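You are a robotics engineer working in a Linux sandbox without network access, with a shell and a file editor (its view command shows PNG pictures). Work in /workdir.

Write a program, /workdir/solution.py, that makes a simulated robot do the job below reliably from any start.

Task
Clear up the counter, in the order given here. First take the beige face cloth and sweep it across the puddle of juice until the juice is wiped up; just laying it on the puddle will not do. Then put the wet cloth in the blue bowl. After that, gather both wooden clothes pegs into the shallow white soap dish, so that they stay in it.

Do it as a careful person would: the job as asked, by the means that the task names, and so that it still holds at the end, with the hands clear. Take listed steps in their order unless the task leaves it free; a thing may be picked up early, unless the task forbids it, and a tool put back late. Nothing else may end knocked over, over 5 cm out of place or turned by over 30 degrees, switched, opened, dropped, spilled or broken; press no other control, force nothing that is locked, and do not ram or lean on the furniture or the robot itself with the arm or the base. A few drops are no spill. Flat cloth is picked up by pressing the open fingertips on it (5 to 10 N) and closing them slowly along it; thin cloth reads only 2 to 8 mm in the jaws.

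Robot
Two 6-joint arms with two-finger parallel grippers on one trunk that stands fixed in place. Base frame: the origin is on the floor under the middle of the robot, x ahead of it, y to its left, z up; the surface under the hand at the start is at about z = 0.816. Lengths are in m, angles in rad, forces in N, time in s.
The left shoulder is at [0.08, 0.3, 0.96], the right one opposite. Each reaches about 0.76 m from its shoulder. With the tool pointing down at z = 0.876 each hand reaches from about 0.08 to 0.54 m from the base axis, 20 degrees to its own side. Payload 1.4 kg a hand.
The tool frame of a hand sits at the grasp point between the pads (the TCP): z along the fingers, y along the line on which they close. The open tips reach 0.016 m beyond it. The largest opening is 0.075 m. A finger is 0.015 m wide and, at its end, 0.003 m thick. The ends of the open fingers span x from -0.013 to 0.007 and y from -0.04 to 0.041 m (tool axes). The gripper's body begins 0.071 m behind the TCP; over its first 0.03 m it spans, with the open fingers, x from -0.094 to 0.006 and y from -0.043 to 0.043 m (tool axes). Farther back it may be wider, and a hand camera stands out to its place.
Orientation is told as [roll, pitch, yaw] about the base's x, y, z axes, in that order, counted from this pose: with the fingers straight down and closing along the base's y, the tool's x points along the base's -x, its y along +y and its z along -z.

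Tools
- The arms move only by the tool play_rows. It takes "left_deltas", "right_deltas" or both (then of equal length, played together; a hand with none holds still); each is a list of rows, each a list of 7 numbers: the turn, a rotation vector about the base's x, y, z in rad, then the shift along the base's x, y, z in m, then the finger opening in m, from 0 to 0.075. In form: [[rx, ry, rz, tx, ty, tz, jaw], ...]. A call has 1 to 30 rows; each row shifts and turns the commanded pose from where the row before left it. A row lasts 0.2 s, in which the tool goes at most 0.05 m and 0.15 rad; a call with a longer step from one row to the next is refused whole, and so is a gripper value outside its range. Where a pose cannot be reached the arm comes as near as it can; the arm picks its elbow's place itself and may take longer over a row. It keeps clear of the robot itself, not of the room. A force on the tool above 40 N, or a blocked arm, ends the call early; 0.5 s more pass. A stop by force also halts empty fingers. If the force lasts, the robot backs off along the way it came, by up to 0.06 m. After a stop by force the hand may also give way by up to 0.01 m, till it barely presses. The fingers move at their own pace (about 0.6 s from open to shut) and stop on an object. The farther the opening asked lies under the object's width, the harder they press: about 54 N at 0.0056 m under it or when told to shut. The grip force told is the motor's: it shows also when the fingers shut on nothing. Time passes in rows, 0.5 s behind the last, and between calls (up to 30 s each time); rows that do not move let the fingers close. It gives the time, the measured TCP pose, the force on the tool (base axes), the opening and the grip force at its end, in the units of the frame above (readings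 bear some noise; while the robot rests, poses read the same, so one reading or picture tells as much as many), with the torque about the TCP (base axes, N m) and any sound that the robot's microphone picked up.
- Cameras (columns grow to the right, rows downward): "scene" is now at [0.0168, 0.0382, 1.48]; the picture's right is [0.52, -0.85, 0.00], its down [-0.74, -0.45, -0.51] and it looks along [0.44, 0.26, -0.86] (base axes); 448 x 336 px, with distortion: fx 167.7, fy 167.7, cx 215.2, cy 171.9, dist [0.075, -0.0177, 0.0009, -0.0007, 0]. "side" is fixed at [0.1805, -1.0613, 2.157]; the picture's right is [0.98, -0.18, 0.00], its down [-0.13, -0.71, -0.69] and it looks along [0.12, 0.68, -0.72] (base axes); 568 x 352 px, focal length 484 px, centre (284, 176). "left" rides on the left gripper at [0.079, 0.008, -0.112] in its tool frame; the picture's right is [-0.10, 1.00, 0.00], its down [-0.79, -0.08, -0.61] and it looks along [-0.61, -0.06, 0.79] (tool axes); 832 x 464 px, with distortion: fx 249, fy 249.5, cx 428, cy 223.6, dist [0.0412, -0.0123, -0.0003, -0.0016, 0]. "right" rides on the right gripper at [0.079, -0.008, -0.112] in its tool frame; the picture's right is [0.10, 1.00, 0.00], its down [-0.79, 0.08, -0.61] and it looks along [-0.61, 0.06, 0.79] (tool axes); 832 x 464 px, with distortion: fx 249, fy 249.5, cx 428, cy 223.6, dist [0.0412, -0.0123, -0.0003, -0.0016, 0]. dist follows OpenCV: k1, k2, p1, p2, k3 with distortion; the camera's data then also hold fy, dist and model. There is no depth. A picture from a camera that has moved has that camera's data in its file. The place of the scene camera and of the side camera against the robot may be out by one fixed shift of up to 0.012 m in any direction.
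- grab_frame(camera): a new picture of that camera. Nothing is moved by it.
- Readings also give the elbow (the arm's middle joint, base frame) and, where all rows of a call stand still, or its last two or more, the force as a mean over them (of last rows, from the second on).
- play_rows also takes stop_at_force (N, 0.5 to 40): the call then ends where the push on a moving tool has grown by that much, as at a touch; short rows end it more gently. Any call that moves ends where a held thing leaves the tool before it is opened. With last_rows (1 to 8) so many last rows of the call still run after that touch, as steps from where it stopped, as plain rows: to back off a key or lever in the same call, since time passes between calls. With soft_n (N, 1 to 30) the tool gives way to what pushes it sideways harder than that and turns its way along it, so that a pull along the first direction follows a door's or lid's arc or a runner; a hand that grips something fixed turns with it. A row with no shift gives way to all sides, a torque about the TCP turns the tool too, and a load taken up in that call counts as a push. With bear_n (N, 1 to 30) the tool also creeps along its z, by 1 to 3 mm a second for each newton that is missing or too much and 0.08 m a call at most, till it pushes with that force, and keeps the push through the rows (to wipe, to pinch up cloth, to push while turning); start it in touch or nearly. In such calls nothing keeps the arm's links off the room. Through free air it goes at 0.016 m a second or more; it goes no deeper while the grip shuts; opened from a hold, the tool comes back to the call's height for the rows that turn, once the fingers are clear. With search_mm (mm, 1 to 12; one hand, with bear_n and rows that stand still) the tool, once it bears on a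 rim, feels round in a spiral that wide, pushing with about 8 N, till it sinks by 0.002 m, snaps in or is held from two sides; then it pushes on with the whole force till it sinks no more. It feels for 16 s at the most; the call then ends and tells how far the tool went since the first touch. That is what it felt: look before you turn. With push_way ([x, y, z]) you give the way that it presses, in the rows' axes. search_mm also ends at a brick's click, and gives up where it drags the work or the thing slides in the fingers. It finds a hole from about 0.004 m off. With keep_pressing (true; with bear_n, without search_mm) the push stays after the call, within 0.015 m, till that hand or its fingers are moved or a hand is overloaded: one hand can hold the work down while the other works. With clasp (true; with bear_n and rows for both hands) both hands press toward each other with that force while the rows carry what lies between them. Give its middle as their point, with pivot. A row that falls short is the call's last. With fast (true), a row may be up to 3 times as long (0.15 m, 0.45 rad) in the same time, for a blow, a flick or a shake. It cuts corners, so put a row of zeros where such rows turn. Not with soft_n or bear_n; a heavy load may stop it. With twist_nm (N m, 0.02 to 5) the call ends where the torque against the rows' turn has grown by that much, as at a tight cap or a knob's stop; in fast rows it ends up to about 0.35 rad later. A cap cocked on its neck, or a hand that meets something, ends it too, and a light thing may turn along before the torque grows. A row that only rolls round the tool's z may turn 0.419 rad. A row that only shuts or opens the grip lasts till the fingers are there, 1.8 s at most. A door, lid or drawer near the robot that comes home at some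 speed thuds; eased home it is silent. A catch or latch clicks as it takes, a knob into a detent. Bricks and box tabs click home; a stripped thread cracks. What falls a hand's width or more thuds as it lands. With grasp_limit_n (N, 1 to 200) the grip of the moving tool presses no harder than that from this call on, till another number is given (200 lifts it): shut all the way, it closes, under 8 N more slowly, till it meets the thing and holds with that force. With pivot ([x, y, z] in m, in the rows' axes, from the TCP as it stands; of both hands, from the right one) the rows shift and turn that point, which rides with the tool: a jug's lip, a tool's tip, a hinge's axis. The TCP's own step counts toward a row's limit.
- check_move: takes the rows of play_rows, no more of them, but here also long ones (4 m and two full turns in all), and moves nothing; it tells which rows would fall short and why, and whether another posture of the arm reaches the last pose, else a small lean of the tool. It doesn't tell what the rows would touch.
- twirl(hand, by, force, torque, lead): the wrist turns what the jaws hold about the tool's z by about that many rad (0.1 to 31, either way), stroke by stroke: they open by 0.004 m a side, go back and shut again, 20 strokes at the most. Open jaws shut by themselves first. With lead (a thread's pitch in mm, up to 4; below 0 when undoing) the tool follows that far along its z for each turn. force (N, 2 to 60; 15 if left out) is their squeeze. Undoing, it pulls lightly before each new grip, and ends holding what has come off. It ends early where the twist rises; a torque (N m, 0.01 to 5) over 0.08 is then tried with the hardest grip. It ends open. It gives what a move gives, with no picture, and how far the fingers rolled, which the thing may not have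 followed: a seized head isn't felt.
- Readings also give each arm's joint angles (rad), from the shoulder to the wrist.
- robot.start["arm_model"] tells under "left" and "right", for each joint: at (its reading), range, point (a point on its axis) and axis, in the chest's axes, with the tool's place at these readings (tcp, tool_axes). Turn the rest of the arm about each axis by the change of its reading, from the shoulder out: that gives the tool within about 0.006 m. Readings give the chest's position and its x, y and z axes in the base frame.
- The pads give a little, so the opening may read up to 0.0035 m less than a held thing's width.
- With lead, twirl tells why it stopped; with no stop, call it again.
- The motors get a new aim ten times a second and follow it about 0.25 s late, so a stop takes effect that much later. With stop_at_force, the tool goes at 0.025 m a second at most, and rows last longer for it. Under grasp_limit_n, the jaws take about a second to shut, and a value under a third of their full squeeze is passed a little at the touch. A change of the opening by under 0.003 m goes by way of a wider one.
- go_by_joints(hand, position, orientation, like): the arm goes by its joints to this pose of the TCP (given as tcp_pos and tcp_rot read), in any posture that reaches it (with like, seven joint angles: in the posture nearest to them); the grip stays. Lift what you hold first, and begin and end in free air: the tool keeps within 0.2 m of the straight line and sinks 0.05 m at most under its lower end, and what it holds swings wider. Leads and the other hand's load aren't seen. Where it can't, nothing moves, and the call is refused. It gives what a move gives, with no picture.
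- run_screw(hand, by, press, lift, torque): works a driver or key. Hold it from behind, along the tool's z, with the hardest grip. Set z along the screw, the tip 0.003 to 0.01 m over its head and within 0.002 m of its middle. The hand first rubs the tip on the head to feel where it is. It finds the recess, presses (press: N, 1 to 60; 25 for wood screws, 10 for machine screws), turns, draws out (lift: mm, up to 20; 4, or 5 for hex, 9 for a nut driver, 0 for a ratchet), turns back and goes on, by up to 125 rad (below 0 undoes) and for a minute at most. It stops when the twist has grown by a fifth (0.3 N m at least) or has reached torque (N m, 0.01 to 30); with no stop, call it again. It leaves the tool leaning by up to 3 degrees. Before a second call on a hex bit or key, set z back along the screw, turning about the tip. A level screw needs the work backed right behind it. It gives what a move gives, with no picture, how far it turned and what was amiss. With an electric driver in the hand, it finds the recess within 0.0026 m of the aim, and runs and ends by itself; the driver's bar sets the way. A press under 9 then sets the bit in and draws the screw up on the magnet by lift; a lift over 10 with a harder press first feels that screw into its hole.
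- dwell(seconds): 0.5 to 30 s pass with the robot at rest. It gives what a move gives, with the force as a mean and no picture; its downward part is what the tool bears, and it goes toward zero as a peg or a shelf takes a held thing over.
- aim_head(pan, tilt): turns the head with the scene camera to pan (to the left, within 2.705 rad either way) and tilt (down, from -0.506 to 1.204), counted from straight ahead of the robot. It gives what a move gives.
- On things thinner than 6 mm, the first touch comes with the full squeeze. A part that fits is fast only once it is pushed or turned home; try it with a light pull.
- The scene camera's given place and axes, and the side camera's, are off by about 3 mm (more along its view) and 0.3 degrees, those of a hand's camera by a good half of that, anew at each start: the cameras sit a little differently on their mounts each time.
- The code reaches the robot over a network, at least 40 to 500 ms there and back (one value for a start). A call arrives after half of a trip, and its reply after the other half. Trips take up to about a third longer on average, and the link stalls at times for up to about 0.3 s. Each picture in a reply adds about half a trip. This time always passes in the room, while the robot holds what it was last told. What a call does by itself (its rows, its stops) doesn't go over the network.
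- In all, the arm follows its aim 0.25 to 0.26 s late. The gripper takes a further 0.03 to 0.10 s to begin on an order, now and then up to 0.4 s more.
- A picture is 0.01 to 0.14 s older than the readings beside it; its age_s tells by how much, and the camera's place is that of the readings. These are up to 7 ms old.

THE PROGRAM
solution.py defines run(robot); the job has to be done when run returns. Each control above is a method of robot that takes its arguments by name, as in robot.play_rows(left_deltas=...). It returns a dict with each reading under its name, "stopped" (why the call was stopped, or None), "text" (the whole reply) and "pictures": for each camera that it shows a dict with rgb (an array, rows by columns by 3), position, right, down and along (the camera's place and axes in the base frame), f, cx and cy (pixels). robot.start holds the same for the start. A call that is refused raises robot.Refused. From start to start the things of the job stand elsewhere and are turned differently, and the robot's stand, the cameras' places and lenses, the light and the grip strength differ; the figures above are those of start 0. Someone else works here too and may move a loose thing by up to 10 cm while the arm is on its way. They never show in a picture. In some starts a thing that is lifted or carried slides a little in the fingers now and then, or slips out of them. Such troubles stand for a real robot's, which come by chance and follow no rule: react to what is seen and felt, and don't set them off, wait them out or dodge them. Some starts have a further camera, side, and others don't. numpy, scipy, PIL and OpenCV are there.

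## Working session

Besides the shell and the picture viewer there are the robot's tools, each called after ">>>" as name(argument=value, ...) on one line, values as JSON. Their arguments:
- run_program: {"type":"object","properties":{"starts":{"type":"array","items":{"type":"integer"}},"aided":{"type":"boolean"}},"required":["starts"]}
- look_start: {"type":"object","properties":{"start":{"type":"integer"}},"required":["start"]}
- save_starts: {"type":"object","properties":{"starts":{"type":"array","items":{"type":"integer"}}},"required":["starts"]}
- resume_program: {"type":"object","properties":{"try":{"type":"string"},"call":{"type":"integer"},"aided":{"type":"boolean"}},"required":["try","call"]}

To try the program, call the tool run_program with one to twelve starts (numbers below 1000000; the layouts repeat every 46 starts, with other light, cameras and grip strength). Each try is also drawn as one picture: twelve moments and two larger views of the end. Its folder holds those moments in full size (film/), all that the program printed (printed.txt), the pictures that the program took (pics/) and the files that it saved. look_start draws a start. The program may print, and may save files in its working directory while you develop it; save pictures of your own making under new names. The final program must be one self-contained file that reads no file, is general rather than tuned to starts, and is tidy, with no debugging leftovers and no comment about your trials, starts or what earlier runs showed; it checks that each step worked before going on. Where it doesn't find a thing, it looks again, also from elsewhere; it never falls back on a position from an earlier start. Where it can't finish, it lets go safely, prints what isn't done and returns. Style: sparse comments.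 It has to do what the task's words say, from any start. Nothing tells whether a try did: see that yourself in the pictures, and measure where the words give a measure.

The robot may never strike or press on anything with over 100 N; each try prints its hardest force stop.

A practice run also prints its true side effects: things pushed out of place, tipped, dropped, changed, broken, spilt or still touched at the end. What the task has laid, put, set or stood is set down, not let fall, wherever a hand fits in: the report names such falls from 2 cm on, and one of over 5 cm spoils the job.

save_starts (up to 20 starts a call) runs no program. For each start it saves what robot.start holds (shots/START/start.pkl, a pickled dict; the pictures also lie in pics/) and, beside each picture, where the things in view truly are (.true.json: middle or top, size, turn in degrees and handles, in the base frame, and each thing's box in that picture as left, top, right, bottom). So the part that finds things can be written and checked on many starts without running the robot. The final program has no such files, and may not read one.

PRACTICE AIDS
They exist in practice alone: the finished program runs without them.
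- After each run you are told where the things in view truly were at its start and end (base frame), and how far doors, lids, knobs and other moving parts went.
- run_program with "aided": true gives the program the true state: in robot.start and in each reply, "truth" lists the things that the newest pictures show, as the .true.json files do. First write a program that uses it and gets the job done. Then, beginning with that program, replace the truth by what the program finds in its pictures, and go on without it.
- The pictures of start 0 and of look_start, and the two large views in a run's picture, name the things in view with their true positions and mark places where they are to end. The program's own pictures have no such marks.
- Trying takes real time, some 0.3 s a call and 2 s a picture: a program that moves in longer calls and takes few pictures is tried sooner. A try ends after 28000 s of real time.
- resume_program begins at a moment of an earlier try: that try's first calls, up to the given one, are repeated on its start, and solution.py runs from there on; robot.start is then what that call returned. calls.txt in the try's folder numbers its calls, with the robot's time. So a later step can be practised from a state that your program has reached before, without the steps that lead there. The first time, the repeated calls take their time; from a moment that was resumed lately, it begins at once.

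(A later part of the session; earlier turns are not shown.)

>>> run_program(starts=[1096,1097,1098,1099,1100,1101,1102,1103,1104,1105,1106,1107])

```text
start 1096: the program ran to its end; ended at 247 s after 94 calls; force stops 0; side effects: none; picture: runs/038_start1096/film.png
truly, at the start (base frame, m): face cloth middle [0.715, 0.278, 0.82]; small plastic bowl middle [0.488, -0.117, 0.852], turned -94.0 degrees; clothes peg middle [0.394, 0.277, 0.821], turned 134.0 degrees; soap dish middle [0.473, 0.416, 0.828], turned 88.0 degrees; clothes peg middle [0.412, 0.07, 0.821], turned 44.0 degrees; top towel drawer middle [0.543, 0.194, 0.657], slid to 0.0 (shut 0.0, open 0.4); nail brush middle [0.68, 0.08, 0.833], turned -5.0 degrees; sponge middle [0.68, -0.03, 0.832]; left cupboard door middle [0.359, -0.291, 0.443], turned to 0.0 degrees (shut 0.0, open 95.0)
truly, at the end (base frame, m): face cloth middle [0.501, -0.108, 0.849]; small plastic bowl middle [0.488, -0.117, 0.852], turned -94.0 degrees; clothes peg middle [0.459, 0.419, 0.83], turned -100.0 degrees; soap dish middle [0.473, 0.416, 0.828], turned 88.0 degrees; clothes peg middle [0.488, 0.411, 0.83], turned 75.0 degrees; sponge middle [0.68, -0.03, 0.832]; nail brush middle [0.68, 0.08, 0.833], turned -5.0 degrees; left cupboard door middle [0.359, -0.291, 0.443], turned to 0.0 degrees (shut 0.0, open 95.0)
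truly, parts that move: top towel drawer slides from 0 (shut) to 400 (open) mm: 0 at the start, 0 to 0 on the way, 0 at the end; left cupboard door turns from 0 (shut) to 95 (open) degrees: 0 at the start, 0 to 0 on the way, 0 at the end; shower gel bottle flip lid turns from 0 (shut) to 150 (open) degrees: -0 at the start, -0 to -0 on the way, -0 at the end; conditioner bottle flip lid turns from 0 (shut) to 150 (open) degrees: -0 at the start, -0 to -0 on the way, -0 at the end; cream cleaner flip lid turns from 0 (shut) to 150 (open) degrees: -0 at the start, -0 to -0 on the way, -0 at the end; second towel drawer slides from 0 (shut) to 400 (open) mm: 0 at the start, 0 to 0 on the way, 0 at the end; spray bottle trigger turns from 0 (shut) to 20 (open) degrees: -0 at the start, -0 to -0 on the way, -0 at the end
Setback: the fingers did not shut on the peg alone

start 1097: the program ran to its end; ended at 219 s after 83 calls; force stops 0; side effects: none; picture: runs/038_start1097/film.png
truly, at the start (base frame, m): face cloth middle [0.765, 0.278, 0.82]; small plastic bowl middle [0.553, -0.044, 0.852], turned 88.0 degrees; clothes peg middle [0.431, 0.184, 0.821], turned -173.0 degrees; soap dish middle [0.493, 0.36, 0.828], turned -38.0 degrees; clothes peg middle [0.399, 0.049, 0.821], turned 88.0 degrees; top towel drawer middle [0.593, 0.194, 0.657], slid to 0.0 (shut 0.0, open 0.4); nail brush middle [0.73, 0.08, 0.833], turned -5.0 degrees; sponge middle [0.73, -0.03, 0.832]; left cupboard door middle [0.409, -0.291, 0.443], turned to 0.0 degrees (shut 0.0, open 95.0)
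truly, at the end (base frame, m): face cloth middle [0.555, -0.049, 0.85]; small plastic bowl middle [0.553, -0.044, 0.852], turned 88.0 degrees; clothes peg middle [0.495, 0.372, 0.83], turned 158.0 degrees; soap dish middle [0.491, 0.358, 0.828], turned -38.0 degrees; clothes peg middle [0.489, 0.347, 0.83], turned 158.0 degrees; sponge middle [0.73, -0.03, 0.832]; nail brush middle [0.73, 0.08, 0.833], turned -5.0 degrees; left cupboard door middle [0.409, -0.291, 0.443], turned to 0.0 degrees (shut 0.0, open 95.0)
truly, parts that move: top towel drawer slides from 0 (shut) to 400 (open) mm: 0 at the start, 0 to 0 on the way, 0 at the end; left cupboard door turns from 0 (shut) to 95 (open) degrees: 0 at the start, 0 to 0 on the way, 0 at the end; shower gel bottle flip lid turns from 0 (shut) to 150 (open) degrees: -0 at the start, -0 to -0 on the way, -0 at the end; conditioner bottle flip lid turns from 0 (shut) to 150 (open) degrees: -0 at the start, -0 to -0 on the way, -0 at the end; cream cleaner flip lid turns from 0 (shut) to 150 (open) degrees: -0 at the start, -0 to -0 on the way, -0 at the end; second towel drawer slides from 0 (shut) to 400 (open) mm: 0 at the start, 0 to 0 on the way, 0 at the end; spray bottle trigger turns from 0 (shut) to 20 (open) degrees: -0 at the start, -0 to -0 on the way, -0 at the end

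start 1098: the program ran to its end; ended at 215 s after 82 calls; force stops 0; side effects: none; picture: runs/038_start1098/film.png
truly, at the start (base frame, m): face cloth middle [0.765, 0.328, 0.82]; small plastic bowl middle [0.487, -0.019, 0.852], turned 66.0 degrees; clothes peg middle [0.449, 0.262, 0.821], turned 156.0 degrees; soap dish middle [0.503, 0.45, 0.828], turned 40.0 degrees; clothes peg middle [0.439, 0.197, 0.821], turned -3.0 degrees; top towel drawer middle [0.593, 0.244, 0.657], slid to 0.0 (shut 0.0, open 0.4); nail brush middle [0.73, 0.13, 0.833], turned -5.0 degrees; sponge middle [0.73, 0.02, 0.832]; left cupboard door middle [0.409, -0.241, 0.443], turned to 0.0 degrees (shut 0.0, open 95.0)
truly, at the end (base frame, m): face cloth middle [0.484, -0.011, 0.848]; small plastic bowl middle [0.487, -0.019, 0.852], turned 66.0 degrees; clothes peg middle [0.508, 0.438, 0.83], turned -156.0 degrees; soap dish middle [0.503, 0.449, 0.828], turned 41.0 degrees; clothes peg middle [0.489, 0.461, 0.83], turned 25.0 degrees; nail brush middle [0.73, 0.13, 0.833], turned -5.0 degrees; left cupboard door middle [0.409, -0.241, 0.443], turned to 0.0 degrees (shut 0.0, open 95.0)
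truly, parts that move: top towel drawer slides from 0 (shut) to 400 (open) mm: 0 at the start, 0 to 0 on the way, 0 at the end; left cupboard door turns from 0 (shut) to 95 (open) degrees: 0 at the start, 0 to 0 on the way, 0 at the end; shower gel bottle flip lid turns from 0 (shut) to 150 (open) degrees: -0 at the start, -0 to -0 on the way, -0 at the end; conditioner bottle flip lid turns from 0 (shut) to 150 (open) degrees: -0 at the start, -0 to -0 on the way, -0 at the end; second towel drawer slides from 0 (shut) to 400 (open) mm: 0 at the start, 0 to 0 on the way, 0 at the end; cream cleaner flip lid turns from 0 (shut) to 150 (open) degrees: -0 at the start, -0 to -0 on the way, -0 at the end

start 1099: the program ran to its end; ended at 179 s after 76 calls; force stops 0; side effects: none; picture: runs/038_start1099/film.png
truly, at the start (base frame, m): face cloth middle [0.765, 0.328, 0.82]; small plastic bowl middle [0.502, 0.013, 0.852], turned 99.0 degrees; clothes peg middle [0.557, 0.327, 0.821], turned 157.0 degrees; soap dish middle [0.425, 0.37, 0.828], turned 84.0 degrees; clothes peg middle [0.421, 0.201, 0.821], turned -161.0 degrees; top towel drawer middle [0.593, 0.244, 0.657], slid to 0.0 (shut 0.0, open 0.4); nail brush middle [0.73, 0.13, 0.833], turned -5.0 degrees; sponge middle [0.73, 0.02, 0.832]; left cupboard door middle [0.409, -0.241, 0.443], turned to 0.0 degrees (shut 0.0, open 95.0)
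truly, at the end (base frame, m): face cloth middle [0.5, 0.013, 0.848]; small plastic bowl middle [0.502, 0.013, 0.852], turned 99.0 degrees; clothes peg middle [0.415, 0.37, 0.83], turned -110.0 degrees; soap dish middle [0.425, 0.369, 0.828], turned 84.0 degrees; clothes peg middle [0.441, 0.364, 0.83], turned -110.0 degrees; nail brush middle [0.73, 0.13, 0.833], turned -5.0 degrees; left cupboard door middle [0.409, -0.241, 0.443], turned to 0.0 degrees (shut 0.0, open 95.0)
truly, parts that move: top towel drawer slides from 0 (shut) to 400 (open) mm: 0 at the start, 0 to 0 on the way, 0 at the end; left cupboard door turns from 0 (shut) to 95 (open) degrees: 0 at the start, 0 to 0 on the way, 0 at the end; shower gel bottle flip lid turns from 0 (shut) to 150 (open) degrees: -0 at the start, -0 to -0 on the way, -0 at the end; conditioner bottle flip lid turns from 0 (shut) to 150 (open) degrees: -0 at the start, -0 to -0 on the way, -0 at the end; cream cleaner flip lid turns from 0 (shut) to 150 (open) degrees: -0 at the start, -0 to -0 on the way, -0 at the end; second towel drawer slides from 0 (shut) to 400 (open) mm: 0 at the start, 0 to 0 on the way, 0 at the end; spray bottle trigger turns from 0 (shut) to 20 (open) degrees: -0 at the start, -0 to -0 on the way, -0 at the end

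start 1100: the program ran to its end; ended at 239 s after 82 calls; force stops 0; side effects: none; picture: runs/038_start1100/film.png
truly, at the start (base frame, m): face cloth middle [0.765, 0.278, 0.82]; small plastic bowl middle [0.499, -0.098, 0.852], turned -133.0 degrees; clothes peg middle [0.453, 0.222, 0.821], turned -77.0 degrees; soap dish middle [0.473, 0.38, 0.828], turned -24.0 degrees; clothes peg middle [0.46, 0.06, 0.821], turned 31.0 degrees; top towel drawer middle [0.593, 0.194, 0.657], slid to 0.0 (shut 0.0, open 0.4); nail brush middle [0.73, 0.08, 0.833], turned -5.0 degrees; sponge middle [0.73, -0.03, 0.832]; left cupboard door middle [0.409, -0.291, 0.443], turned to 0.0 degrees (shut 0.0, open 95.0)
truly, at the end (base frame, m): face cloth middle [0.509, -0.092, 0.849]; small plastic bowl middle [0.499, -0.098, 0.852], turned -133.0 degrees; clothes peg middle [0.47, 0.397, 0.83], turned -7.0 degrees; soap dish middle [0.473, 0.381, 0.828], turned -24.0 degrees; clothes peg middle [0.469, 0.368, 0.83], turned -7.0 degrees; sponge middle [0.73, -0.03, 0.832]; nail brush middle [0.73, 0.08, 0.833], turned -5.0 degrees; left cupboard door middle [0.409, -0.291, 0.443], turned to 0.0 degrees (shut 0.0, open 95.0)
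truly, parts that move: top towel drawer slides from 0 (shut) to 400 (open) mm: 0 at the start, 0 to 0 on the way, 0 at the end; left cupboard door turns from 0 (shut) to 95 (open) degrees: 0 at the start, 0 to 0 on the way, 0 at the end; shower gel bottle flip lid turns from 0 (shut) to 150 (open) degrees: -0 at the start, -0 to -0 on the way, -0 at the end; conditioner bottle flip lid turns from 0 (shut) to 150 (open) degrees: -0 at the start, -0 to -0 on the way, -0 at the end; cream cleaner flip lid turns from 0 (shut) to 150 (open) degrees: -0 at the start, -0 to -0 on the way, -0 at the end; second towel drawer slides from 0 (shut) to 400 (open) mm: 0 at the start, 0 to 0 on the way, 0 at the end

start 1101: the program ran to its end; ended at 218 s after 87 calls; force stops 0; side effects: none; picture: runs/038_start1101/film.png
truly, at the start (base frame, m): face cloth middle [0.715, 0.328, 0.82]; small plastic bowl middle [0.484, 0.074, 0.852], turned -93.0 degrees; clothes peg middle [0.383, 0.29, 0.821], turned -98.0 degrees; soap dish middle [0.455, 0.456, 0.828], turned -92.0 degrees; clothes peg middle [0.383, 0.22, 0.821], turned -3.0 degrees; top towel drawer middle [0.543, 0.244, 0.657], slid to 0.0 (shut 0.0, open 0.4); nail brush middle [0.68, 0.13, 0.833], turned -5.0 degrees; sponge middle [0.68, 0.02, 0.832]; left cupboard door middle [0.359, -0.241, 0.443], turned to 0.0 degrees (shut 0.0, open 95.0)
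truly, at the end (base frame, m): face cloth middle [0.486, 0.073, 0.85]; small plastic bowl middle [0.484, 0.074, 0.852], turned -92.0 degrees; clothes peg middle [0.466, 0.45, 0.83], turned -93.0 degrees; soap dish middle [0.454, 0.456, 0.828], turned -92.0 degrees; clothes peg middle [0.435, 0.45, 0.83], turned 87.0 degrees; nail brush middle [0.68, 0.13, 0.833], turned -5.0 degrees; sponge middle [0.68, 0.02, 0.832]; left cupboard door middle [0.359, -0.241, 0.443], turned to 0.0 degrees (shut 0.0, open 95.0)
truly, parts that move: top towel drawer slides from 0 (shut) to 400 (open) mm: 0 at the start, 0 to 0 on the way, 0 at the end; left cupboard door turns from 0 (shut) to 95 (open) degrees: 0 at the start, 0 to 0 on the way, 0 at the end; shower gel bottle flip lid turns from 0 (shut) to 150 (open) degrees: -0 at the start, -0 to -0 on the way, -0 at the end; conditioner bottle flip lid turns from 0 (shut) to 150 (open) degrees: -0 at the start, -0 to -0 on the way, -0 at the end; cream cleaner flip lid turns from 0 (shut) to 150 (open) degrees: -0 at the start, -0 to -0 on the way, -0 at the end; second towel drawer slides from 0 (shut) to 400 (open) mm: 0 at the start, 0 to 0 on the way, 0 at the end; spray bottle trigger turns from 0 (shut) to 20 (open) degrees: -0 at the start, -0 to -0 on the way, -0 at the end

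start 1102: the program ran to its end; ended at 222 s after 85 calls; force stops 0; side effects: none; picture: runs/038_start1102/film.png
truly, at the start (base frame, m): face cloth middle [0.765, 0.328, 0.82]; small plastic bowl middle [0.456, 0.024, 0.852], turned -176.0 degrees; clothes peg middle [0.462, 0.307, 0.821], turned 96.0 degrees; soap dish middle [0.511, 0.445, 0.828], turned 150.0 degrees; clothes peg middle [0.442, 0.156, 0.821], turned -49.0 degrees; top towel drawer middle [0.593, 0.244, 0.657], slid to 0.0 (shut 0.0, open 0.4); nail brush middle [0.73, 0.13, 0.833], turned -5.0 degrees; sponge middle [0.73, 0.02, 0.832]; left cupboard door middle [0.409, -0.241, 0.443], turned to 0.0 degrees (shut 0.0, open 95.0)
truly, at the end (base frame, m): face cloth middle [0.451, 0.037, 0.85]; small plastic bowl middle [0.456, 0.024, 0.852], turned -176.0 degrees; clothes peg middle [0.509, 0.435, 0.83], turned -12.0 degrees; soap dish middle [0.51, 0.445, 0.828], turned 150.0 degrees; clothes peg middle [0.51, 0.469, 0.83], turned -13.0 degrees; nail brush middle [0.73, 0.13, 0.833], turned -5.0 degrees; left cupboard door middle [0.409, -0.241, 0.443], turned to 0.0 degrees (shut 0.0, open 95.0)
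truly, parts that move: top towel drawer slides from 0 (shut) to 400 (open) mm: 0 at the start, 0 to 0 on the way, 0 at the end; left cupboard door turns from 0 (shut) to 95 (open) degrees: 0 at the start, 0 to 0 on the way, 0 at the end; shower gel bottle flip lid turns from 0 (shut) to 150 (open) degrees: -0 at the start, -0 to -0 on the way, -0 at the end; conditioner bottle flip lid turns from 0 (shut) to 150 (open) degrees: -0 at the start, -0 to -0 on the way, -0 at the end; cream cleaner flip lid turns from 0 (shut) to 150 (open) degrees: -0 at the start, -0 to -0 on the way, -0 at the end; second towel drawer slides from 0 (shut) to 400 (open) mm: 0 at the start, 0 to 0 on the way, 0 at the end; spray bottle trigger turns from 0 (shut) to 20 (open) degrees: -0 at the start, -0 to -0 on the way, -0 at the end

start 1103: the program ran to its end; ended at 237 s after 88 calls; force stops 0; side effects: none; picture: runs/038_start1103/film.png
truly, at the start (base frame, m): face cloth middle [0.765, 0.378, 0.82]; small plastic bowl middle [0.523, 0.072, 0.852], turned 146.0 degrees; clothes peg middle [0.438, 0.312, 0.821], turned 164.0 degrees; soap dish middle [0.434, 0.46, 0.828], turned 152.0 degrees; clothes peg middle [0.403, 0.241, 0.821], turned 140.0 degrees; top towel drawer middle [0.593, 0.294, 0.657], slid to 0.0 (shut 0.0, open 0.4); nail brush middle [0.73, 0.18, 0.833], turned -5.0 degrees; sponge middle [0.73, 0.07, 0.832]
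truly, at the end (base frame, m): face cloth middle [0.508, 0.07, 0.852]; small plastic bowl middle [0.523, 0.072, 0.852], turned 146.0 degrees; clothes peg middle [0.428, 0.446, 0.83], turned 166.0 degrees; soap dish middle [0.433, 0.46, 0.828], turned 152.0 degrees; clothes peg middle [0.438, 0.475, 0.83], turned 166.0 degrees; nail brush middle [0.73, 0.18, 0.833], turned -5.0 degrees; sponge middle [0.73, 0.07, 0.832]
truly, parts that move: top towel drawer slides from 0 (shut) to 400 (open) mm: 0 at the start, 0 to 0 on the way, 0 at the end; shower gel bottle flip lid turns from 0 (shut) to 150 (open) degrees: -0 at the start, -0 to -0 on the way, -0 at the end; cream cleaner flip lid turns from 0 (shut) to 150 (open) degrees: -0 at the start, -0 to -0 on the way, -0 at the end; conditioner bottle flip lid turns from 0 (shut) to 150 (open) degrees: -0 at the start, -0 to -0 on the way, -0 at the end; second towel drawer slides from 0 (shut) to 400 (open) mm: 0 at the start, 0 to 0 on the way, 0 at the end; spray bottle trigger turns from 0 (shut) to 20 (open) degrees: -0 at the start, -0 to -0 on the way, -0 at the end

start 1104: the program ran to its end; ended at 205 s after 79 calls; force stops 0; side effects: flannel is still touched; picture: runs/038_start1104/film.png
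truly, at the start (base frame, m): face cloth middle [0.715, 0.378, 0.82]; small plastic bowl middle [0.515, 0.008, 0.852], turned 176.0 degrees; clothes peg middle [0.385, 0.293, 0.821], turned -11.0 degrees; soap dish middle [0.381, 0.492, 0.828], turned -101.0 degrees; clothes peg middle [0.361, 0.126, 0.821], turned 22.0 degrees; top towel drawer middle [0.543, 0.294, 0.657], slid to 0.0 (shut 0.0, open 0.4); nail brush middle [0.68, 0.18, 0.833], turned -5.0 degrees; sponge middle [0.68, 0.07, 0.832]
truly, at the end (base frame, m): face cloth middle [0.49, 0.05, 0.884]; small plastic bowl middle [0.515, 0.008, 0.852], turned 175.0 degrees; clothes peg middle [0.385, 0.293, 0.821], turned -11.0 degrees; soap dish middle [0.381, 0.492, 0.828], turned -101.0 degrees; clothes peg middle [0.337, 0.145, 0.821], turned 78.0 degrees; sponge middle [0.68, 0.07, 0.832]; nail brush middle [0.68, 0.18, 0.833], turned -5.0 degrees; scrubbing brush middle [0.84, 0.123, 0.858], turned -85.0 degrees; top towel drawer middle [0.543, 0.294, 0.657], slid to 0.0 (shut 0.0, open 0.4)
truly, parts that move: top towel drawer slides from 0 (shut) to 400 (open) mm: 0 at the start, 0 to 0 on the way, 0 at the end; shower gel bottle flip lid turns from 0 (shut) to 150 (open) degrees: -0 at the start, -0 to -0 on the way, -0 at the end; conditioner bottle flip lid turns from 0 (shut) to 150 (open) degrees: -0 at the start, -0 to -0 on the way, -0 at the end; second towel drawer slides from 0 (shut) to 400 (open) mm: 0 at the start, 0 to 0 on the way, 0 at the end; cream cleaner flip lid turns from 0 (shut) to 150 (open) degrees: -0 at the start, -0 to -0 on the way, -0 at the end; spray bottle trigger turns from 0 (shut) to 20 (open) degrees: -0 at the start, -0 to -0 on the way, -0 at the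 end
Setback: something clings to the fingers
Setback: something clings to the fingers
Setback: something clings to the fingers
Setback: something clings to the fingers
Setback: something clings to the fingers
Setback: something clings to the fingers
Setback: something clings to the fingers
Not done: the juice is not wiped up
Not done: the cloth is not in the bowl
Not done: the pegs are not both in the dish

start 1105: the program ran to its end; ended at 204 s after 74 calls; force stops 0; side effects: none; picture: runs/038_start1105/film.png
truly, at the start (base frame, m): face cloth middle [0.715, 0.278, 0.82]; small plastic bowl middle [0.52, 0.0, 0.852], turned -90.0 degrees; clothes peg middle [0.388, 0.258, 0.821], turned -134.0 degrees; soap dish middle [0.496, 0.372, 0.828], turned -92.0 degrees; clothes peg middle [0.388, 0.013, 0.821], turned 23.0 degrees; top towel drawer middle [0.543, 0.194, 0.657], slid to 0.0 (shut 0.0, open 0.4); nail brush middle [0.68, 0.08, 0.833], turned -5.0 degrees; sponge middle [0.68, -0.03, 0.832]; left cupboard door middle [0.359, -0.291, 0.443], turned to 0.0 degrees (shut 0.0, open 95.0)
truly, at the end (base frame, m): face cloth middle [0.517, -0.004, 0.848]; small plastic bowl middle [0.52, 0.0, 0.852], turned -90.0 degrees; clothes peg middle [0.511, 0.372, 0.83], turned -105.0 degrees; soap dish middle [0.496, 0.372, 0.828], turned -92.0 degrees; clothes peg middle [0.48, 0.373, 0.83], turned 73.0 degrees; sponge middle [0.68, -0.03, 0.832]; nail brush middle [0.68, 0.08, 0.833], turned -5.0 degrees; left cupboard door middle [0.359, -0.291, 0.443], turned to 0.0 degrees (shut 0.0, open 95.0)
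truly, parts that move: top towel drawer slides from 0 (shut) to 400 (open) mm: 0 at the start, 0 to 0 on the way, 0 at the end; left cupboard door turns from 0 (shut) to 95 (open) degrees: 0 at the start, 0 to 0 on the way, 0 at the end; shower gel bottle flip lid turns from 0 (shut) to 150 (open) degrees: -0 at the start, -0 to -0 on the way, -0 at the end; conditioner bottle flip lid turns from 0 (shut) to 150 (open) degrees: -0 at the start, -0 to -0 on the way, -0 at the end; cream cleaner flip lid turns from 0 (shut) to 150 (open) degrees: -0 at the start, -0 to -0 on the way, -0 at the end; second towel drawer slides from 0 (shut) to 400 (open) mm: 0 at the start, 0 to 0 on the way, 0 at the end

start 1106: the program ran to its end; ended at 219 s after 77 calls; force stops 0; side effects: none; picture: runs/038_start1106/film.png
truly, at the start (base frame, m): face cloth middle [0.765, 0.328, 0.82]; small plastic bowl middle [0.504, -0.018, 0.852], turned -83.0 degrees; clothes peg middle [0.449, 0.296, 0.821], turned -44.0 degrees; soap dish middle [0.551, 0.418, 0.828], turned -33.0 degrees; clothes peg middle [0.42, 0.184, 0.821], turned 62.0 degrees; top towel drawer middle [0.593, 0.244, 0.657], slid to 0.0 (shut 0.0, open 0.4); nail brush middle [0.73, 0.13, 0.833], turned -5.0 degrees; sponge middle [0.73, 0.02, 0.832]; left cupboard door middle [0.409, -0.241, 0.443], turned to 0.0 degrees (shut 0.0, open 95.0)
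truly, at the end (base frame, m): face cloth middle [0.498, -0.021, 0.849]; small plastic bowl middle [0.504, -0.018, 0.852], turned -83.0 degrees; clothes peg middle [0.547, 0.408, 0.83], turned -17.0 degrees; soap dish middle [0.551, 0.418, 0.828], turned -32.0 degrees; clothes peg middle [0.555, 0.435, 0.83], turned -16.0 degrees; nail brush middle [0.73, 0.13, 0.833], turned -5.0 degrees; left cupboard door middle [0.409, -0.241, 0.443], turned to 0.0 degrees (shut 0.0, open 95.0)
truly, parts that move: top towel drawer slides from 0 (shut) to 400 (open) mm: 0 at the start, 0 to 0 on the way, 0 at the end; left cupboard door turns from 0 (shut) to 95 (open) degrees: 0 at the start, 0 to 0 on the way, 0 at the end; shower gel bottle flip lid turns from 0 (shut) to 150 (open) degrees: -0 at the start, -0 to -0 on the way, -0 at the end; conditioner bottle flip lid turns from 0 (shut) to 150 (open) degrees: -0 at the start, -0 to -0 on the way, -0 at the end; cream cleaner flip lid turns from 0 (shut) to 150 (open) degrees: -0 at the start, -0 to -0 on the way, -0 at the end; second towel drawer slides from 0 (shut) to 400 (open) mm: 0 at the start, 0 to 0 on the way, 0 at the end

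start 1107: the program ran to its end; ended at 230 s after 91 calls; force stops 0; side effects: none; picture: runs/038_start1107/film.png
truly, at the start (base frame, m): face cloth middle [0.765, 0.278, 0.82]; small plastic bowl middle [0.564, -0.082, 0.852], turned -84.0 degrees; clothes peg middle [0.411, 0.193, 0.821], turned -115.0 degrees; soap dish middle [0.481, 0.396, 0.828], turned 115.0 degrees; clothes peg middle [0.43, -0.006, 0.821], turned 116.0 degrees; top towel drawer middle [0.593, 0.194, 0.657], slid to 0.0 (shut 0.0, open 0.4); nail brush middle [0.73, 0.08, 0.833], turned -5.0 degrees; sponge middle [0.73, -0.03, 0.832]; left cupboard door middle [0.409, -0.291, 0.443], turned to 0.0 degrees (shut 0.0, open 95.0)
truly, at the end (base frame, m): face cloth middle [0.562, -0.064, 0.854]; small plastic bowl middle [0.564, -0.082, 0.852], turned -84.0 degrees; clothes peg middle [0.475, 0.395, 0.83], turned 135.0 degrees; soap dish middle [0.487, 0.399, 0.828], turned 117.0 degrees; clothes peg middle [0.508, 0.41, 0.829], turned -63.0 degrees; sponge middle [0.73, -0.03, 0.832]; nail brush middle [0.73, 0.08, 0.833], turned -5.0 degrees; left cupboard door middle [0.409, -0.291, 0.443], turned to 0.0 degrees (shut 0.0, open 95.0)
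truly, parts that move: top towel drawer slides from 0 (shut) to 400 (open) mm: 0 at the start, 0 to 0 on the way, 0 at the end; left cupboard door turns from 0 (shut) to 95 (open) degrees: 0 at the start, 0 to 0 on the way, 0 at the end; shower gel bottle flip lid turns from 0 (shut) to 150 (open) degrees: -0 at the start, -0 to -0 on the way, -0 at the end; second towel drawer slides from 0 (shut) to 400 (open) mm: 0 at the start, 0 to 0 on the way, 0 at the end; conditioner bottle flip lid turns from 0 (shut) to 150 (open) degrees: -0 at the start, -0 to -0 on the way, -0 at the end; cream cleaner flip lid turns from 0 (shut) to 150 (open) degrees: -0 at the start, -0 to -0 on the way, -0 at the end
```

```bash
cd /workdir; ls runs/038_start1104 runs/038_start1104/pics runs/038_start1104/film; cat runs/038_start1104/printed.txt; cat runs/038_start1104/calls.txt | cut -c1-220
```

```text
runs/038_start1104:
calls.txt
film
film.png
pics
printed.txt
solution.py

runs/038_start1104/film:
00_0s.png
01_18s.png
02_40s.png
03_56s.png
04_71s.png
05_85s.png
06_102s.png
07_116s.png
08_130s.png
09_149s.png
10_184s.png
11_205s.png

runs/038_start1104/pics:
000_left.json
000_left.png
000_right.json
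000_right.png
000_scene.json
000_scene.png
000_side.json
000_side.png
003_left.json
003_left.png
006_left.json
006_left.png
009_left.json
009_left.png
012_left.json
012_left.png
037_left.json
037_left.png
042_left.json
042_left.png
045_left.json
045_left.png
047_left.json
047_left.png
054_left.json
054_left.png
062_left.json
062_left.png
070_left.json
070_left.png
077_left.json
077_left.png
084_left.json
084_left.png
092_left.json
092_left.png
100_left.json
100_left.png
Setback: something clings to the fingers
Setback: something clings to the fingers
Setback: something clings to the fingers
Setback: something clings to the fingers
Setback: something clings to the fingers
Setback: something clings to the fingers
Setback: something clings to the fingers
Not done: the juice is not wiped up
Not done: the cloth is not in the bowl
Not done: the pegs are not both in the dish
1 2.8 s play_rows
2 4.1 s play_rows
3 4.2 s grab_frame
4 10.6 s play_rows
5 10.8 s grab_frame
6 18.1 s play_rows
7 18.2 s grab_frame
8 26.1 s play_rows
9 26.3 s grab_frame
10 28.7 s play_rows
11 29.6 s play_rows
12 30.5 s play_rows
13 31.6 s play_rows
14 33.5 s play_rows
15 34.3 s play_rows
16 35.2 s play_rows
17 36.1 s play_rows
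18 40.0 s play_rows
19 40.9 s play_rows
20 42.5 s play_rows
21 47.3 s play_rows
22 51.3 s play_rows
23 55.6 s play_rows
24 63.4 s play_rows
25 65.9 s play_rows
26 70.7 s play_rows
27 75.7 s play_rows
28 75.8 s grab_frame
29 78.2 s play_rows
30 85.1 s play_rows
31 85.3 s grab_frame
32 91.2 s play_rows
33 91.4 s grab_frame
34 94.8 s play_rows
35 95.0 s grab_frame
36 96.6 s play_rows
37 99.3 s play_rows
38 102.2 s play_rows
39 103.8 s play_rows
40 104.0 s grab_frame
41 109.5 s play_rows
42 110.6 s play_rows
43 112.7 s play_rows
44 115.7 s play_rows
45 116.8 s play_rows
46 117.0 s grab_frame
47 122.4 s play_rows
48 123.5 s play_rows
49 125.7 s play_rows
50 128.7 s play_rows
51 130.4 s play_rows
52 130.6 s grab_frame
53 135.9 s play_rows
54 137.1 s play_rows
55 139.2 s play_rows
56 142.1 s play_rows
57 143.2 s play_rows
58 143.4 s grab_frame
59 148.9 s play_rows
60 150.0 s play_rows
61 152.2 s play_rows
62 155.2 s play_rows
63 156.4 s play_rows
64 156.6 s grab_frame
65 162.1 s play_rows
66 167.8 s play_rows
67 170.0 s play_rows
68 173.1 s play_rows
69 178.8 s play_rows
70 178.9 s grab_frame
71 184.3 s play_rows
72 185.4 s play_rows
73 187.6 s play_rows
74 190.6 s play_rows
75 196.2 s play_rows
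76 196.4 s grab_frame
77 201.9 s play_rows
78 203.0 s play_rows
79 205.2 s play_rows
```

```bash
cd /workdir; cat src/d_job.py
```

```text
LOOKOUTS = [((0.32, 0.22, 1.04), 0, 12), ((0.39, 0.20, 1.08), 0, 22), ((0.49, 0.30, 1.03), 0, 30),
            ((0.38, 0.02, 1.04), -15, 20), ((0.33, 0.33, 1.04), 0, 14), ((0.42, 0.14, 1.02), 25, 25)]
CLOTH_CLEAR, CLOTH_OVER_BOWL = 0.25, 0.32
FEW_DROPS, TRACE = 8, 0.04


class Job:
    def __init__(self, robot):
        self.robot, self.hand = robot, Hand(robot)
        self.room = Room(self.hand.arm)
        self.rest_pose, self.setbacks, self.strokes, self.stowings, self.pushes = None, 0, 0, 0, 0
        self.surveyed, self.wiped, self.in_bowl, self.missed = False, False, 0, []
        self.hand.view(robot.start["pictures"]["left"])

    def work(self, step, done, tries):
        """Look, and take the step anew until a look shows that it is done."""
        for left in range(tries, -1, -1):
            try:
                if not self.surveyed:
                    self.survey()
                if done() or not left:
                    return
                self.surveyed = False
                step()
            except (Setback, self.robot.Refused, ValueError, IndexError) as trouble:
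                print(f"Setback: {trouble}")
                self.setbacks += 1
                self.let_go()

    def holding(self):
        return self.hand.jaw == 0 and self.hand.opening > 0.0012

    def shut(self, openings, spare):
        """Close the fingers fully, even after a stop, and note where the load can be set back down."""
        pos, rot = self.hand.goal
        self.rest_pose = pos + spare * UP, rot
        with suppress(Setback):  # a fold that is still forming may be reported as lost
            self.hand.set_jaw(*openings)
        self.hand.set_jaw(0)

    def let_go(self):
        """Set down whatever is still held, where it lay or else right below, and draw the hand up."""
        hand = self.hand
        for pose in (self.rest_pose, (at(hand.pos, 0.03), hand.goal[1])):
            with suppress(Setback, self.robot.Refused):
                if pose and self.holding() and norm(pose[0] - hand.pos) > 0.02:
                    self.travel(*pose, step=0.02)
                break
        with suppress(Setback, self.robot.Refused):
            hand.set_jaw(hand.jaw or min(hand.opening + 0.015, 0.075))
        with suppress(Setback, self.robot.Refused):
            hand.move((at(hand.target, max(0.14, hand.target[2] - COUNTER)), hand.goal[1]))
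        if norm(hand.target - hand.pos) > 0.015:
            hand.take_pose()

    def travel(self, pos, rot, height=0.14, step=0.03, jaw=None):
        self.hand.follow(plan_route(self.hand, self.room, pos, rot, height, step), jaw)

    def carry(self, *poses, step=0.02):
        self.hand.move(*poses, step=step)
        self.check_hold()

    def check_hold(self):
        if not self.holding():
            raise Setback("the load slipped out of the fingers")

    def miss(self, name, xy):
        """A close look failed: call for a new survey, unless one has since shown the thing at that place."""
        if all(norm(xy - earlier) > 0.012 for earlier in self.missed):
            self.missed.append(xy)
            raise Setback(f"the {name} is not seen where it was")

    def look_from(self, lookout, height=0.14):
        place, yaw, lean = lookout
        self.travel(np.maximum(place, at((-1, -1), height)), attitude(deg(yaw), deg(lean)), height)
        if self.hand.jaw:
            self.hand.set_jaw(0)
        view = self.hand.look()
        self.hand.cast = self.hand.cast or view.cast
        return view

    def seek(self, find, name, height):
        for lookout in LOOKOUTS:
            found = find(self.look_from(lookout, height))
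            self.check_hold()
            if found:
                return found
        raise Setback(f"the {name} is not in sight")

    def survey(self):
        """Look the counter over from one place after another until everything is accounted for."""
        room, views, dishes, bowls, loose = self.room, [], [], [], []
        room.cloth, room.laid = None, []
        for lookout in LOOKOUTS:
            view = self.look_from(lookout)
            if self.holding():
                raise Setback("something clings to the fingers")
            views.append(view)
            dish, bowl = find_dish(view), find_bowl(view)
            dishes, bowls = dishes + [dish] * bool(dish), bowls + [bowl] * bool(bowl)
            room.dish = max(dishes, key=lambda seen: seen.score, default=room.dish)
            room.bowl = max(bowls, key=lambda seen: seen.score, default=room.bowl)
            room.wall = room.wall or find_wall(view)
            pegs, laid = room.sort_pegs(view, dish if dish and norm(dish.xy - room.dish.xy) < 0.02 else room.dish)
            room.laid = max(laid if dish else laid[:1], room.laid, key=len)
            loose += [peg for peg in pegs if apart(peg, loose)]
            room.pegs = [peg for peg in loose if apart(peg, room.laid)]
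            cloths = filter(None, [room.cloth, find_cloth(view)])
            room.cloth = max(cloths, key=lambda seen: seen.mask.sum(), default=None)
            room.puddle = find_puddle(view) if room.puddle is None else room.puddle
            if len(views) > 1 and room.bowl and room.puddle is not None:
                cloth_clear = self.judge_cloth(views)
                if cloth_clear and dishes and bowls and room.wall and len(room.pegs + room.laid) > 1:
                    break
        for name in ("dish", "bowl", "wall", "puddle"):
            if getattr(room, name) is None:
                raise Setback(f"the {name} is not in sight")
        room.front = min(room.front, *(thing.xy[0] for thing in (room.dish, room.bowl, *room.pegs)))
        if room.dish_home is None or norm(room.dish.xy - room.dish_home) > 0.045:
            room.dish_home = room.dish.xy
        if not self.strokes:
            clutter = find_clutter(views[min(2, len(views) - 1)])
            room.clutter = clutter[cKDTree(room.puddle).query(clutter)[0] > 0.015]
        self.surveyed = True

    def judge_cloth(self, views):
        """Note how much of the cloth lies in the bowl and whether the juice is gone; tell if the views suffice."""
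        room = self.room
        points = np.concatenate([find_stowed(view, room.bowl) for view in views[:2]])
        self.in_bowl = np.mean(norm(points - room.bowl.xy, axis=1) < BOWL_RADIUS + 0.008) if len(points) > 600 else 0
        sights = (find_juice(view, room.puddle, room.pegs + room.laid) for view in views)
        juice, share = max(sights, key=lambda sight: sight[1])
        clean = len(juice) < TRACE * len(room.puddle)
        self.wiped = self.strokes > 0 and clean and share > 0.8
        room.juice = room.puddle if not self.strokes else [] if clean else juice
        return share > 0.95 if self.in_bowl > 0.35 else room.cloth and len(views) > 2

    def stowed(self):
        return self.in_bowl > (0.93 if self.stowings < 3 else 0.7)

    def cloth_done(self):
        return self.wiped and self.stowed()

    def pegs_done(self):
        return len(self.room.laid) > 1 and not self.room.pegs

    def use_cloth(self):
        if self.in_bowl > 0.35:
            self.pinch_in_bowl()
        else:
            self.pinch_on_counter()
        if self.in_bowl <= 0.35 or not self.wiped:
            self.wipe()
        self.stow()

    def pinch_on_counter(self):
        hand, room = self.hand, self.room
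        if room.cloth is None:
            raise Setback("the cloth is not in sight")
        spot, rot = plan_pinch(hand, room, room.cloth)
        self.travel(tips_at(spot - 0.03 * heading(hand.arm.bearing(spot)), 0.075, rot), rot, jaw=0.06)
        cloth = find_cloth(hand.look())
        if cloth is None or not still_lies(room.cloth, cloth, spot):
            self.miss("cloth", spot)
        self.pinch(spot, rot, 0.018)

    def pinch_in_bowl(self):
        hand, spot = self.hand, self.room.bowl.xy
        rot = attitude(hand.arm.bearing(spot), deg(10))
        rot = hand.leaned(tips_at(spot, 0.05, rot), rot)
        self.travel(tips_at(spot, 0.13, rot), rot, jaw=0.05)
        self.pinch(spot, rot, 0.04)

    def pinch(self, spot, rot, height):
        hand = self.hand
        hand.approach(tips_at(spot, height, rot), rot, 0.005)
        hand.press(0.03, 0.021)
        self.shut(np.linspace(hand.jaw, 0, 9)[1:], 0.03)
        if not self.holding():
            raise Setback("the fingers shut without the cloth")
        hand.shift(0.03 * UP)
        self.carry((at(hand.target, CLOTH_CLEAR + height - 0.018), rot), step=0.015)

    def wipe(self):
        juice = self.room.juice if len(self.room.juice) else self.juice_left()
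        for _ in range(5):
            if len(juice) >= FEW_DROPS:
                self.sweep(juice)
                juice = self.juice_left()

    def sweep(self, juice):
        """Lower the cloth behind the juice and draw it across in a zigzag."""
        start, end, rot = plan_stroke(self.hand, self.room, juice)
        back = (start - end) / norm(start - end)
        line = np.linspace(start, end, int(norm(start - end) / 0.02) + 2)
        line[1:-1] += np.outer(0.02 * (-1) ** np.arange(len(line) - 2), [-back[1], back[0]])
        self.carry((at(start, CLOTH_CLEAR), rot))
        self.carry((tips_at(start + 0.01 * back, 0.06, rot), rot), (tips_at(start, 0.012, rot), rot), step=0.015)
        self.strokes += 1
        self.carry(*[(tips_at(xy, 0.005, rot), rot) for xy in line], step=0.008)
        self.carry((tips_at(end + 0.01 * back, 0.08, rot), rot), (at(end + 0.05 * back, CLOTH_CLEAR), rot), step=0.015)

    def juice_left(self):
        """Hold the cloth aside and look at the puddle's place."""
        hand, room = self.hand, self.room
        aside = np.minimum(room.puddle.mean(0) + [-0.095, 0.17], [np.inf, room.wall - 0.115])
        for yaw in (0, 20):
            self.carry((at(aside, CLOTH_CLEAR), attitude(deg(yaw), deg(14))))
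            view = hand.look()
            pegs = room.sort_pegs(view, room.dish)[0]
            room.pegs = pegs + [peg for peg in room.pegs if apart(peg, pegs)]
            juice, share = find_juice(view, room.puddle, room.pegs, find_held(view, hand.pos))
            if share > 0.85 or len(juice) >= FEW_DROPS:
                break
        return juice

    def dip(self):
        """Hang the cloth into the bowl, making sure of the bowl's place; return the spot and the rotation."""
        hand, room, confirmed = self.hand, self.room, False
        self.carry((at(hand.target, CLOTH_OVER_BOWL - 0.02), hand.goal[1]))
        for _ in range(4):
            yaw = hand.arm.bearing(room.bowl.xy)
            over, rot = room.bowl.xy - 0.025 * heading(yaw), attitude(yaw, deg(20))
            self.carry((at(over, CLOTH_OVER_BOWL), rot))
            offset = sideways_hang(hand.look(), hand.pos, yaw)
            self.carry((at(over - offset, CLOTH_OVER_BOWL - 0.02), rot), (at(over - offset, 0.145), rot), step=0.012)
            bowl = find_bowl(hand.look())
            found = bowl and norm(bowl.xy - room.bowl.xy) < 0.03
            if found or confirmed:
                room.bowl = bowl if found else room.bowl
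                return room.bowl.xy - 0.02 * heading(yaw) - offset / 2, rot
            self.carry((at(over, CLOTH_OVER_BOWL), rot))
            before, room.bowl = room.bowl, self.seek(find_bowl, "bowl", CLOTH_OVER_BOWL - 0.02)
            confirmed = norm(before.xy - room.bowl.xy) < 0.025
        raise Setback("the bowl keeps changing its place")

    def stow(self):
        """Let the cloth down into the bowl, draw in what hangs over the rim, and open only once it rests."""
        hand, room = self.hand, self.room
        spot, rot = self.dip()
        self.carry((at(spot, 0.06), rot), step=0.012)
        for height in (0.15, 0.19, 0.23):
            outward = find_overhang(hand.look(), room.bowl)
            if outward is None:
                break
            spot = room.bowl.xy - 0.02 * outward
            self.carry((at(spot - 0.025 * outward, height), rot), (at(spot, 0.06), rot), step=0.012)
        self.rest_pose = hand.goal
        hand.set_jaw(*[hand.opening + 0.025] * 2)
        self.stowings += 1
        hand.move((at(hand.target, 0.17), rot))

    def move_peg(self):
        hand, room = self.hand, self.room
        if not room.pegs:
            raise Setback("a peg is not in sight")
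        room.pegs.sort(key=lambda peg: -peg.lift)
        peg = room.pegs.pop((self.setbacks + self.pushes // 3) % len(room.pegs))
        for _ in range(3):
            grip = plan_grip(hand, room, peg, room.pegs)
            if grip is None:
                return self.free_peg(peg)
            rot, slide = turn(grip.yaw * UP) @ grip.hold, grip.slide * heading(grip.yaw)
            self.travel(tips_at(peg.xy + slide, 0.075 + peg.lift, rot, grip.opening), rot, 0.12, jaw=grip.opening)
            found = find_pegs(hand.look(), room.dish, around(peg.xy, 0.12))
            found = [seen for seen in found if norm(seen.xy - peg.xy) < 0.035 and apart(seen, room.pegs + room.laid)]
            if not found:
                self.miss("peg", peg.xy)
            before, peg = peg, min(found, key=lambda seen: norm(seen.xy - peg.xy), default=peg)
            if alike(peg, before):
                break
        self.pick_peg(peg.xy + slide, peg.lift, rot)
        self.lay_peg(grip)

    def touch_down(self, xy, height, rot):
        """Bring the fingertips exactly over xy, then down until they bear on what is at about that height."""
        hand = self.hand
        hand.approach(tips_at(xy, height + 0.016, rot, hand.jaw), rot)
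        hand.press(hand.pos[2] - tips_at(xy, height - 0.007, rot, min(hand.jaw, PEG_WIDTH))[2], 0.013)

    def free_peg(self, peg):
        """Make room for the fingers: draw the dish off the peg, or else shove the peg itself."""
        hand, room = self.hand, self.room
        draw = dish_gap(room.dish, peg) < 0.025 and self.pushes % 3 < 2
        push = plan_draw(hand, room, peg, room.pegs) if draw else None
        entry, start, end, height, rot = push or plan_shove(hand, room, peg, room.pegs, self.pushes)
        self.pushes += 1
        self.travel(tips_at(entry, 0.07, rot), rot, 0.12, jaw=0.004)
        self.touch_down(entry, height, rot)
        hand.shift(np.r_[start - entry, 0.006], 0.005)
        hand.shift(np.r_[end - start, 0], 0.005)
        hand.shift(np.r_[entry - start + 0.008 * (start - end) / norm(start - end), 0])
        hand.shift(0.05 * UP)

    def pick_peg(self, xy, height, rot):
        hand, room = self.hand, self.room
        self.touch_down(xy, height, rot)
        self.shut((0.02, 0), 0.006)
        off_rim = dish_distance(xy, room.dish.angle, room.dish.xy) > 0.03
        one = 0.0085 < hand.opening < (0.0155 if off_rim else 0.0135)
        both = 0.02 < hand.opening < 0.025 and off_rim and not room.laid
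        if not (one or both):
            hand.set_jaw(*[min(hand.opening + 0.015, 0.075)] * 2)
            raise Setback("the fingers did not shut on the peg alone")
        hand.shift(0.05 * UP)
        self.check_hold()

    def lay_peg(self, grip):
        hand, room, confirmed = self.hand, self.room, False
        for _ in range(4):
            plan = plan_drop(hand, room, grip.hold, grip.slide)
            if plan is None:
                raise Setback("the dish is out of reach")
            _, spot, rot = plan
            self.travel(tips_at(spot, 0.07, rot), rot, 0.11, step=0.02)
            self.check_hold()
            before, dish = room.dish, find_dish(hand.look(), around(spot, 0.22), 0.42)
            found = dish and alike(dish, before)
            if found or confirmed:
                break
            room.shift_dish(self.seek(find_dish, "dish", 0.14))
            confirmed = alike(room.dish, before)
        else:
            raise Setback("the dish keeps changing its place")
        hand.approach(tips_at(spot + dish.xy - before.xy if found else spot, 0.03, rot), rot)
        hand.press(0.024, 0.011)
        self.rest_pose = hand.goal
        hand.set_jaw(*[hand.opening + 0.011] * 2)
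        hand.shift(0.05 * UP)


def run(robot):
    job = Job(robot)
    job.work(job.use_cloth, job.cloth_done, 7)
    if job.strokes and job.in_bowl > 0.5:
        job.work(job.move_peg, job.pegs_done, 12)
    for done, failing in ((job.wiped, "the juice is not wiped up"), (job.stowed(), "the cloth is not in the bowl"),
                          (job.pegs_done(), "the pegs are not both in the dish")):
        if not done:
            print(f"Not done: {failing}")
```

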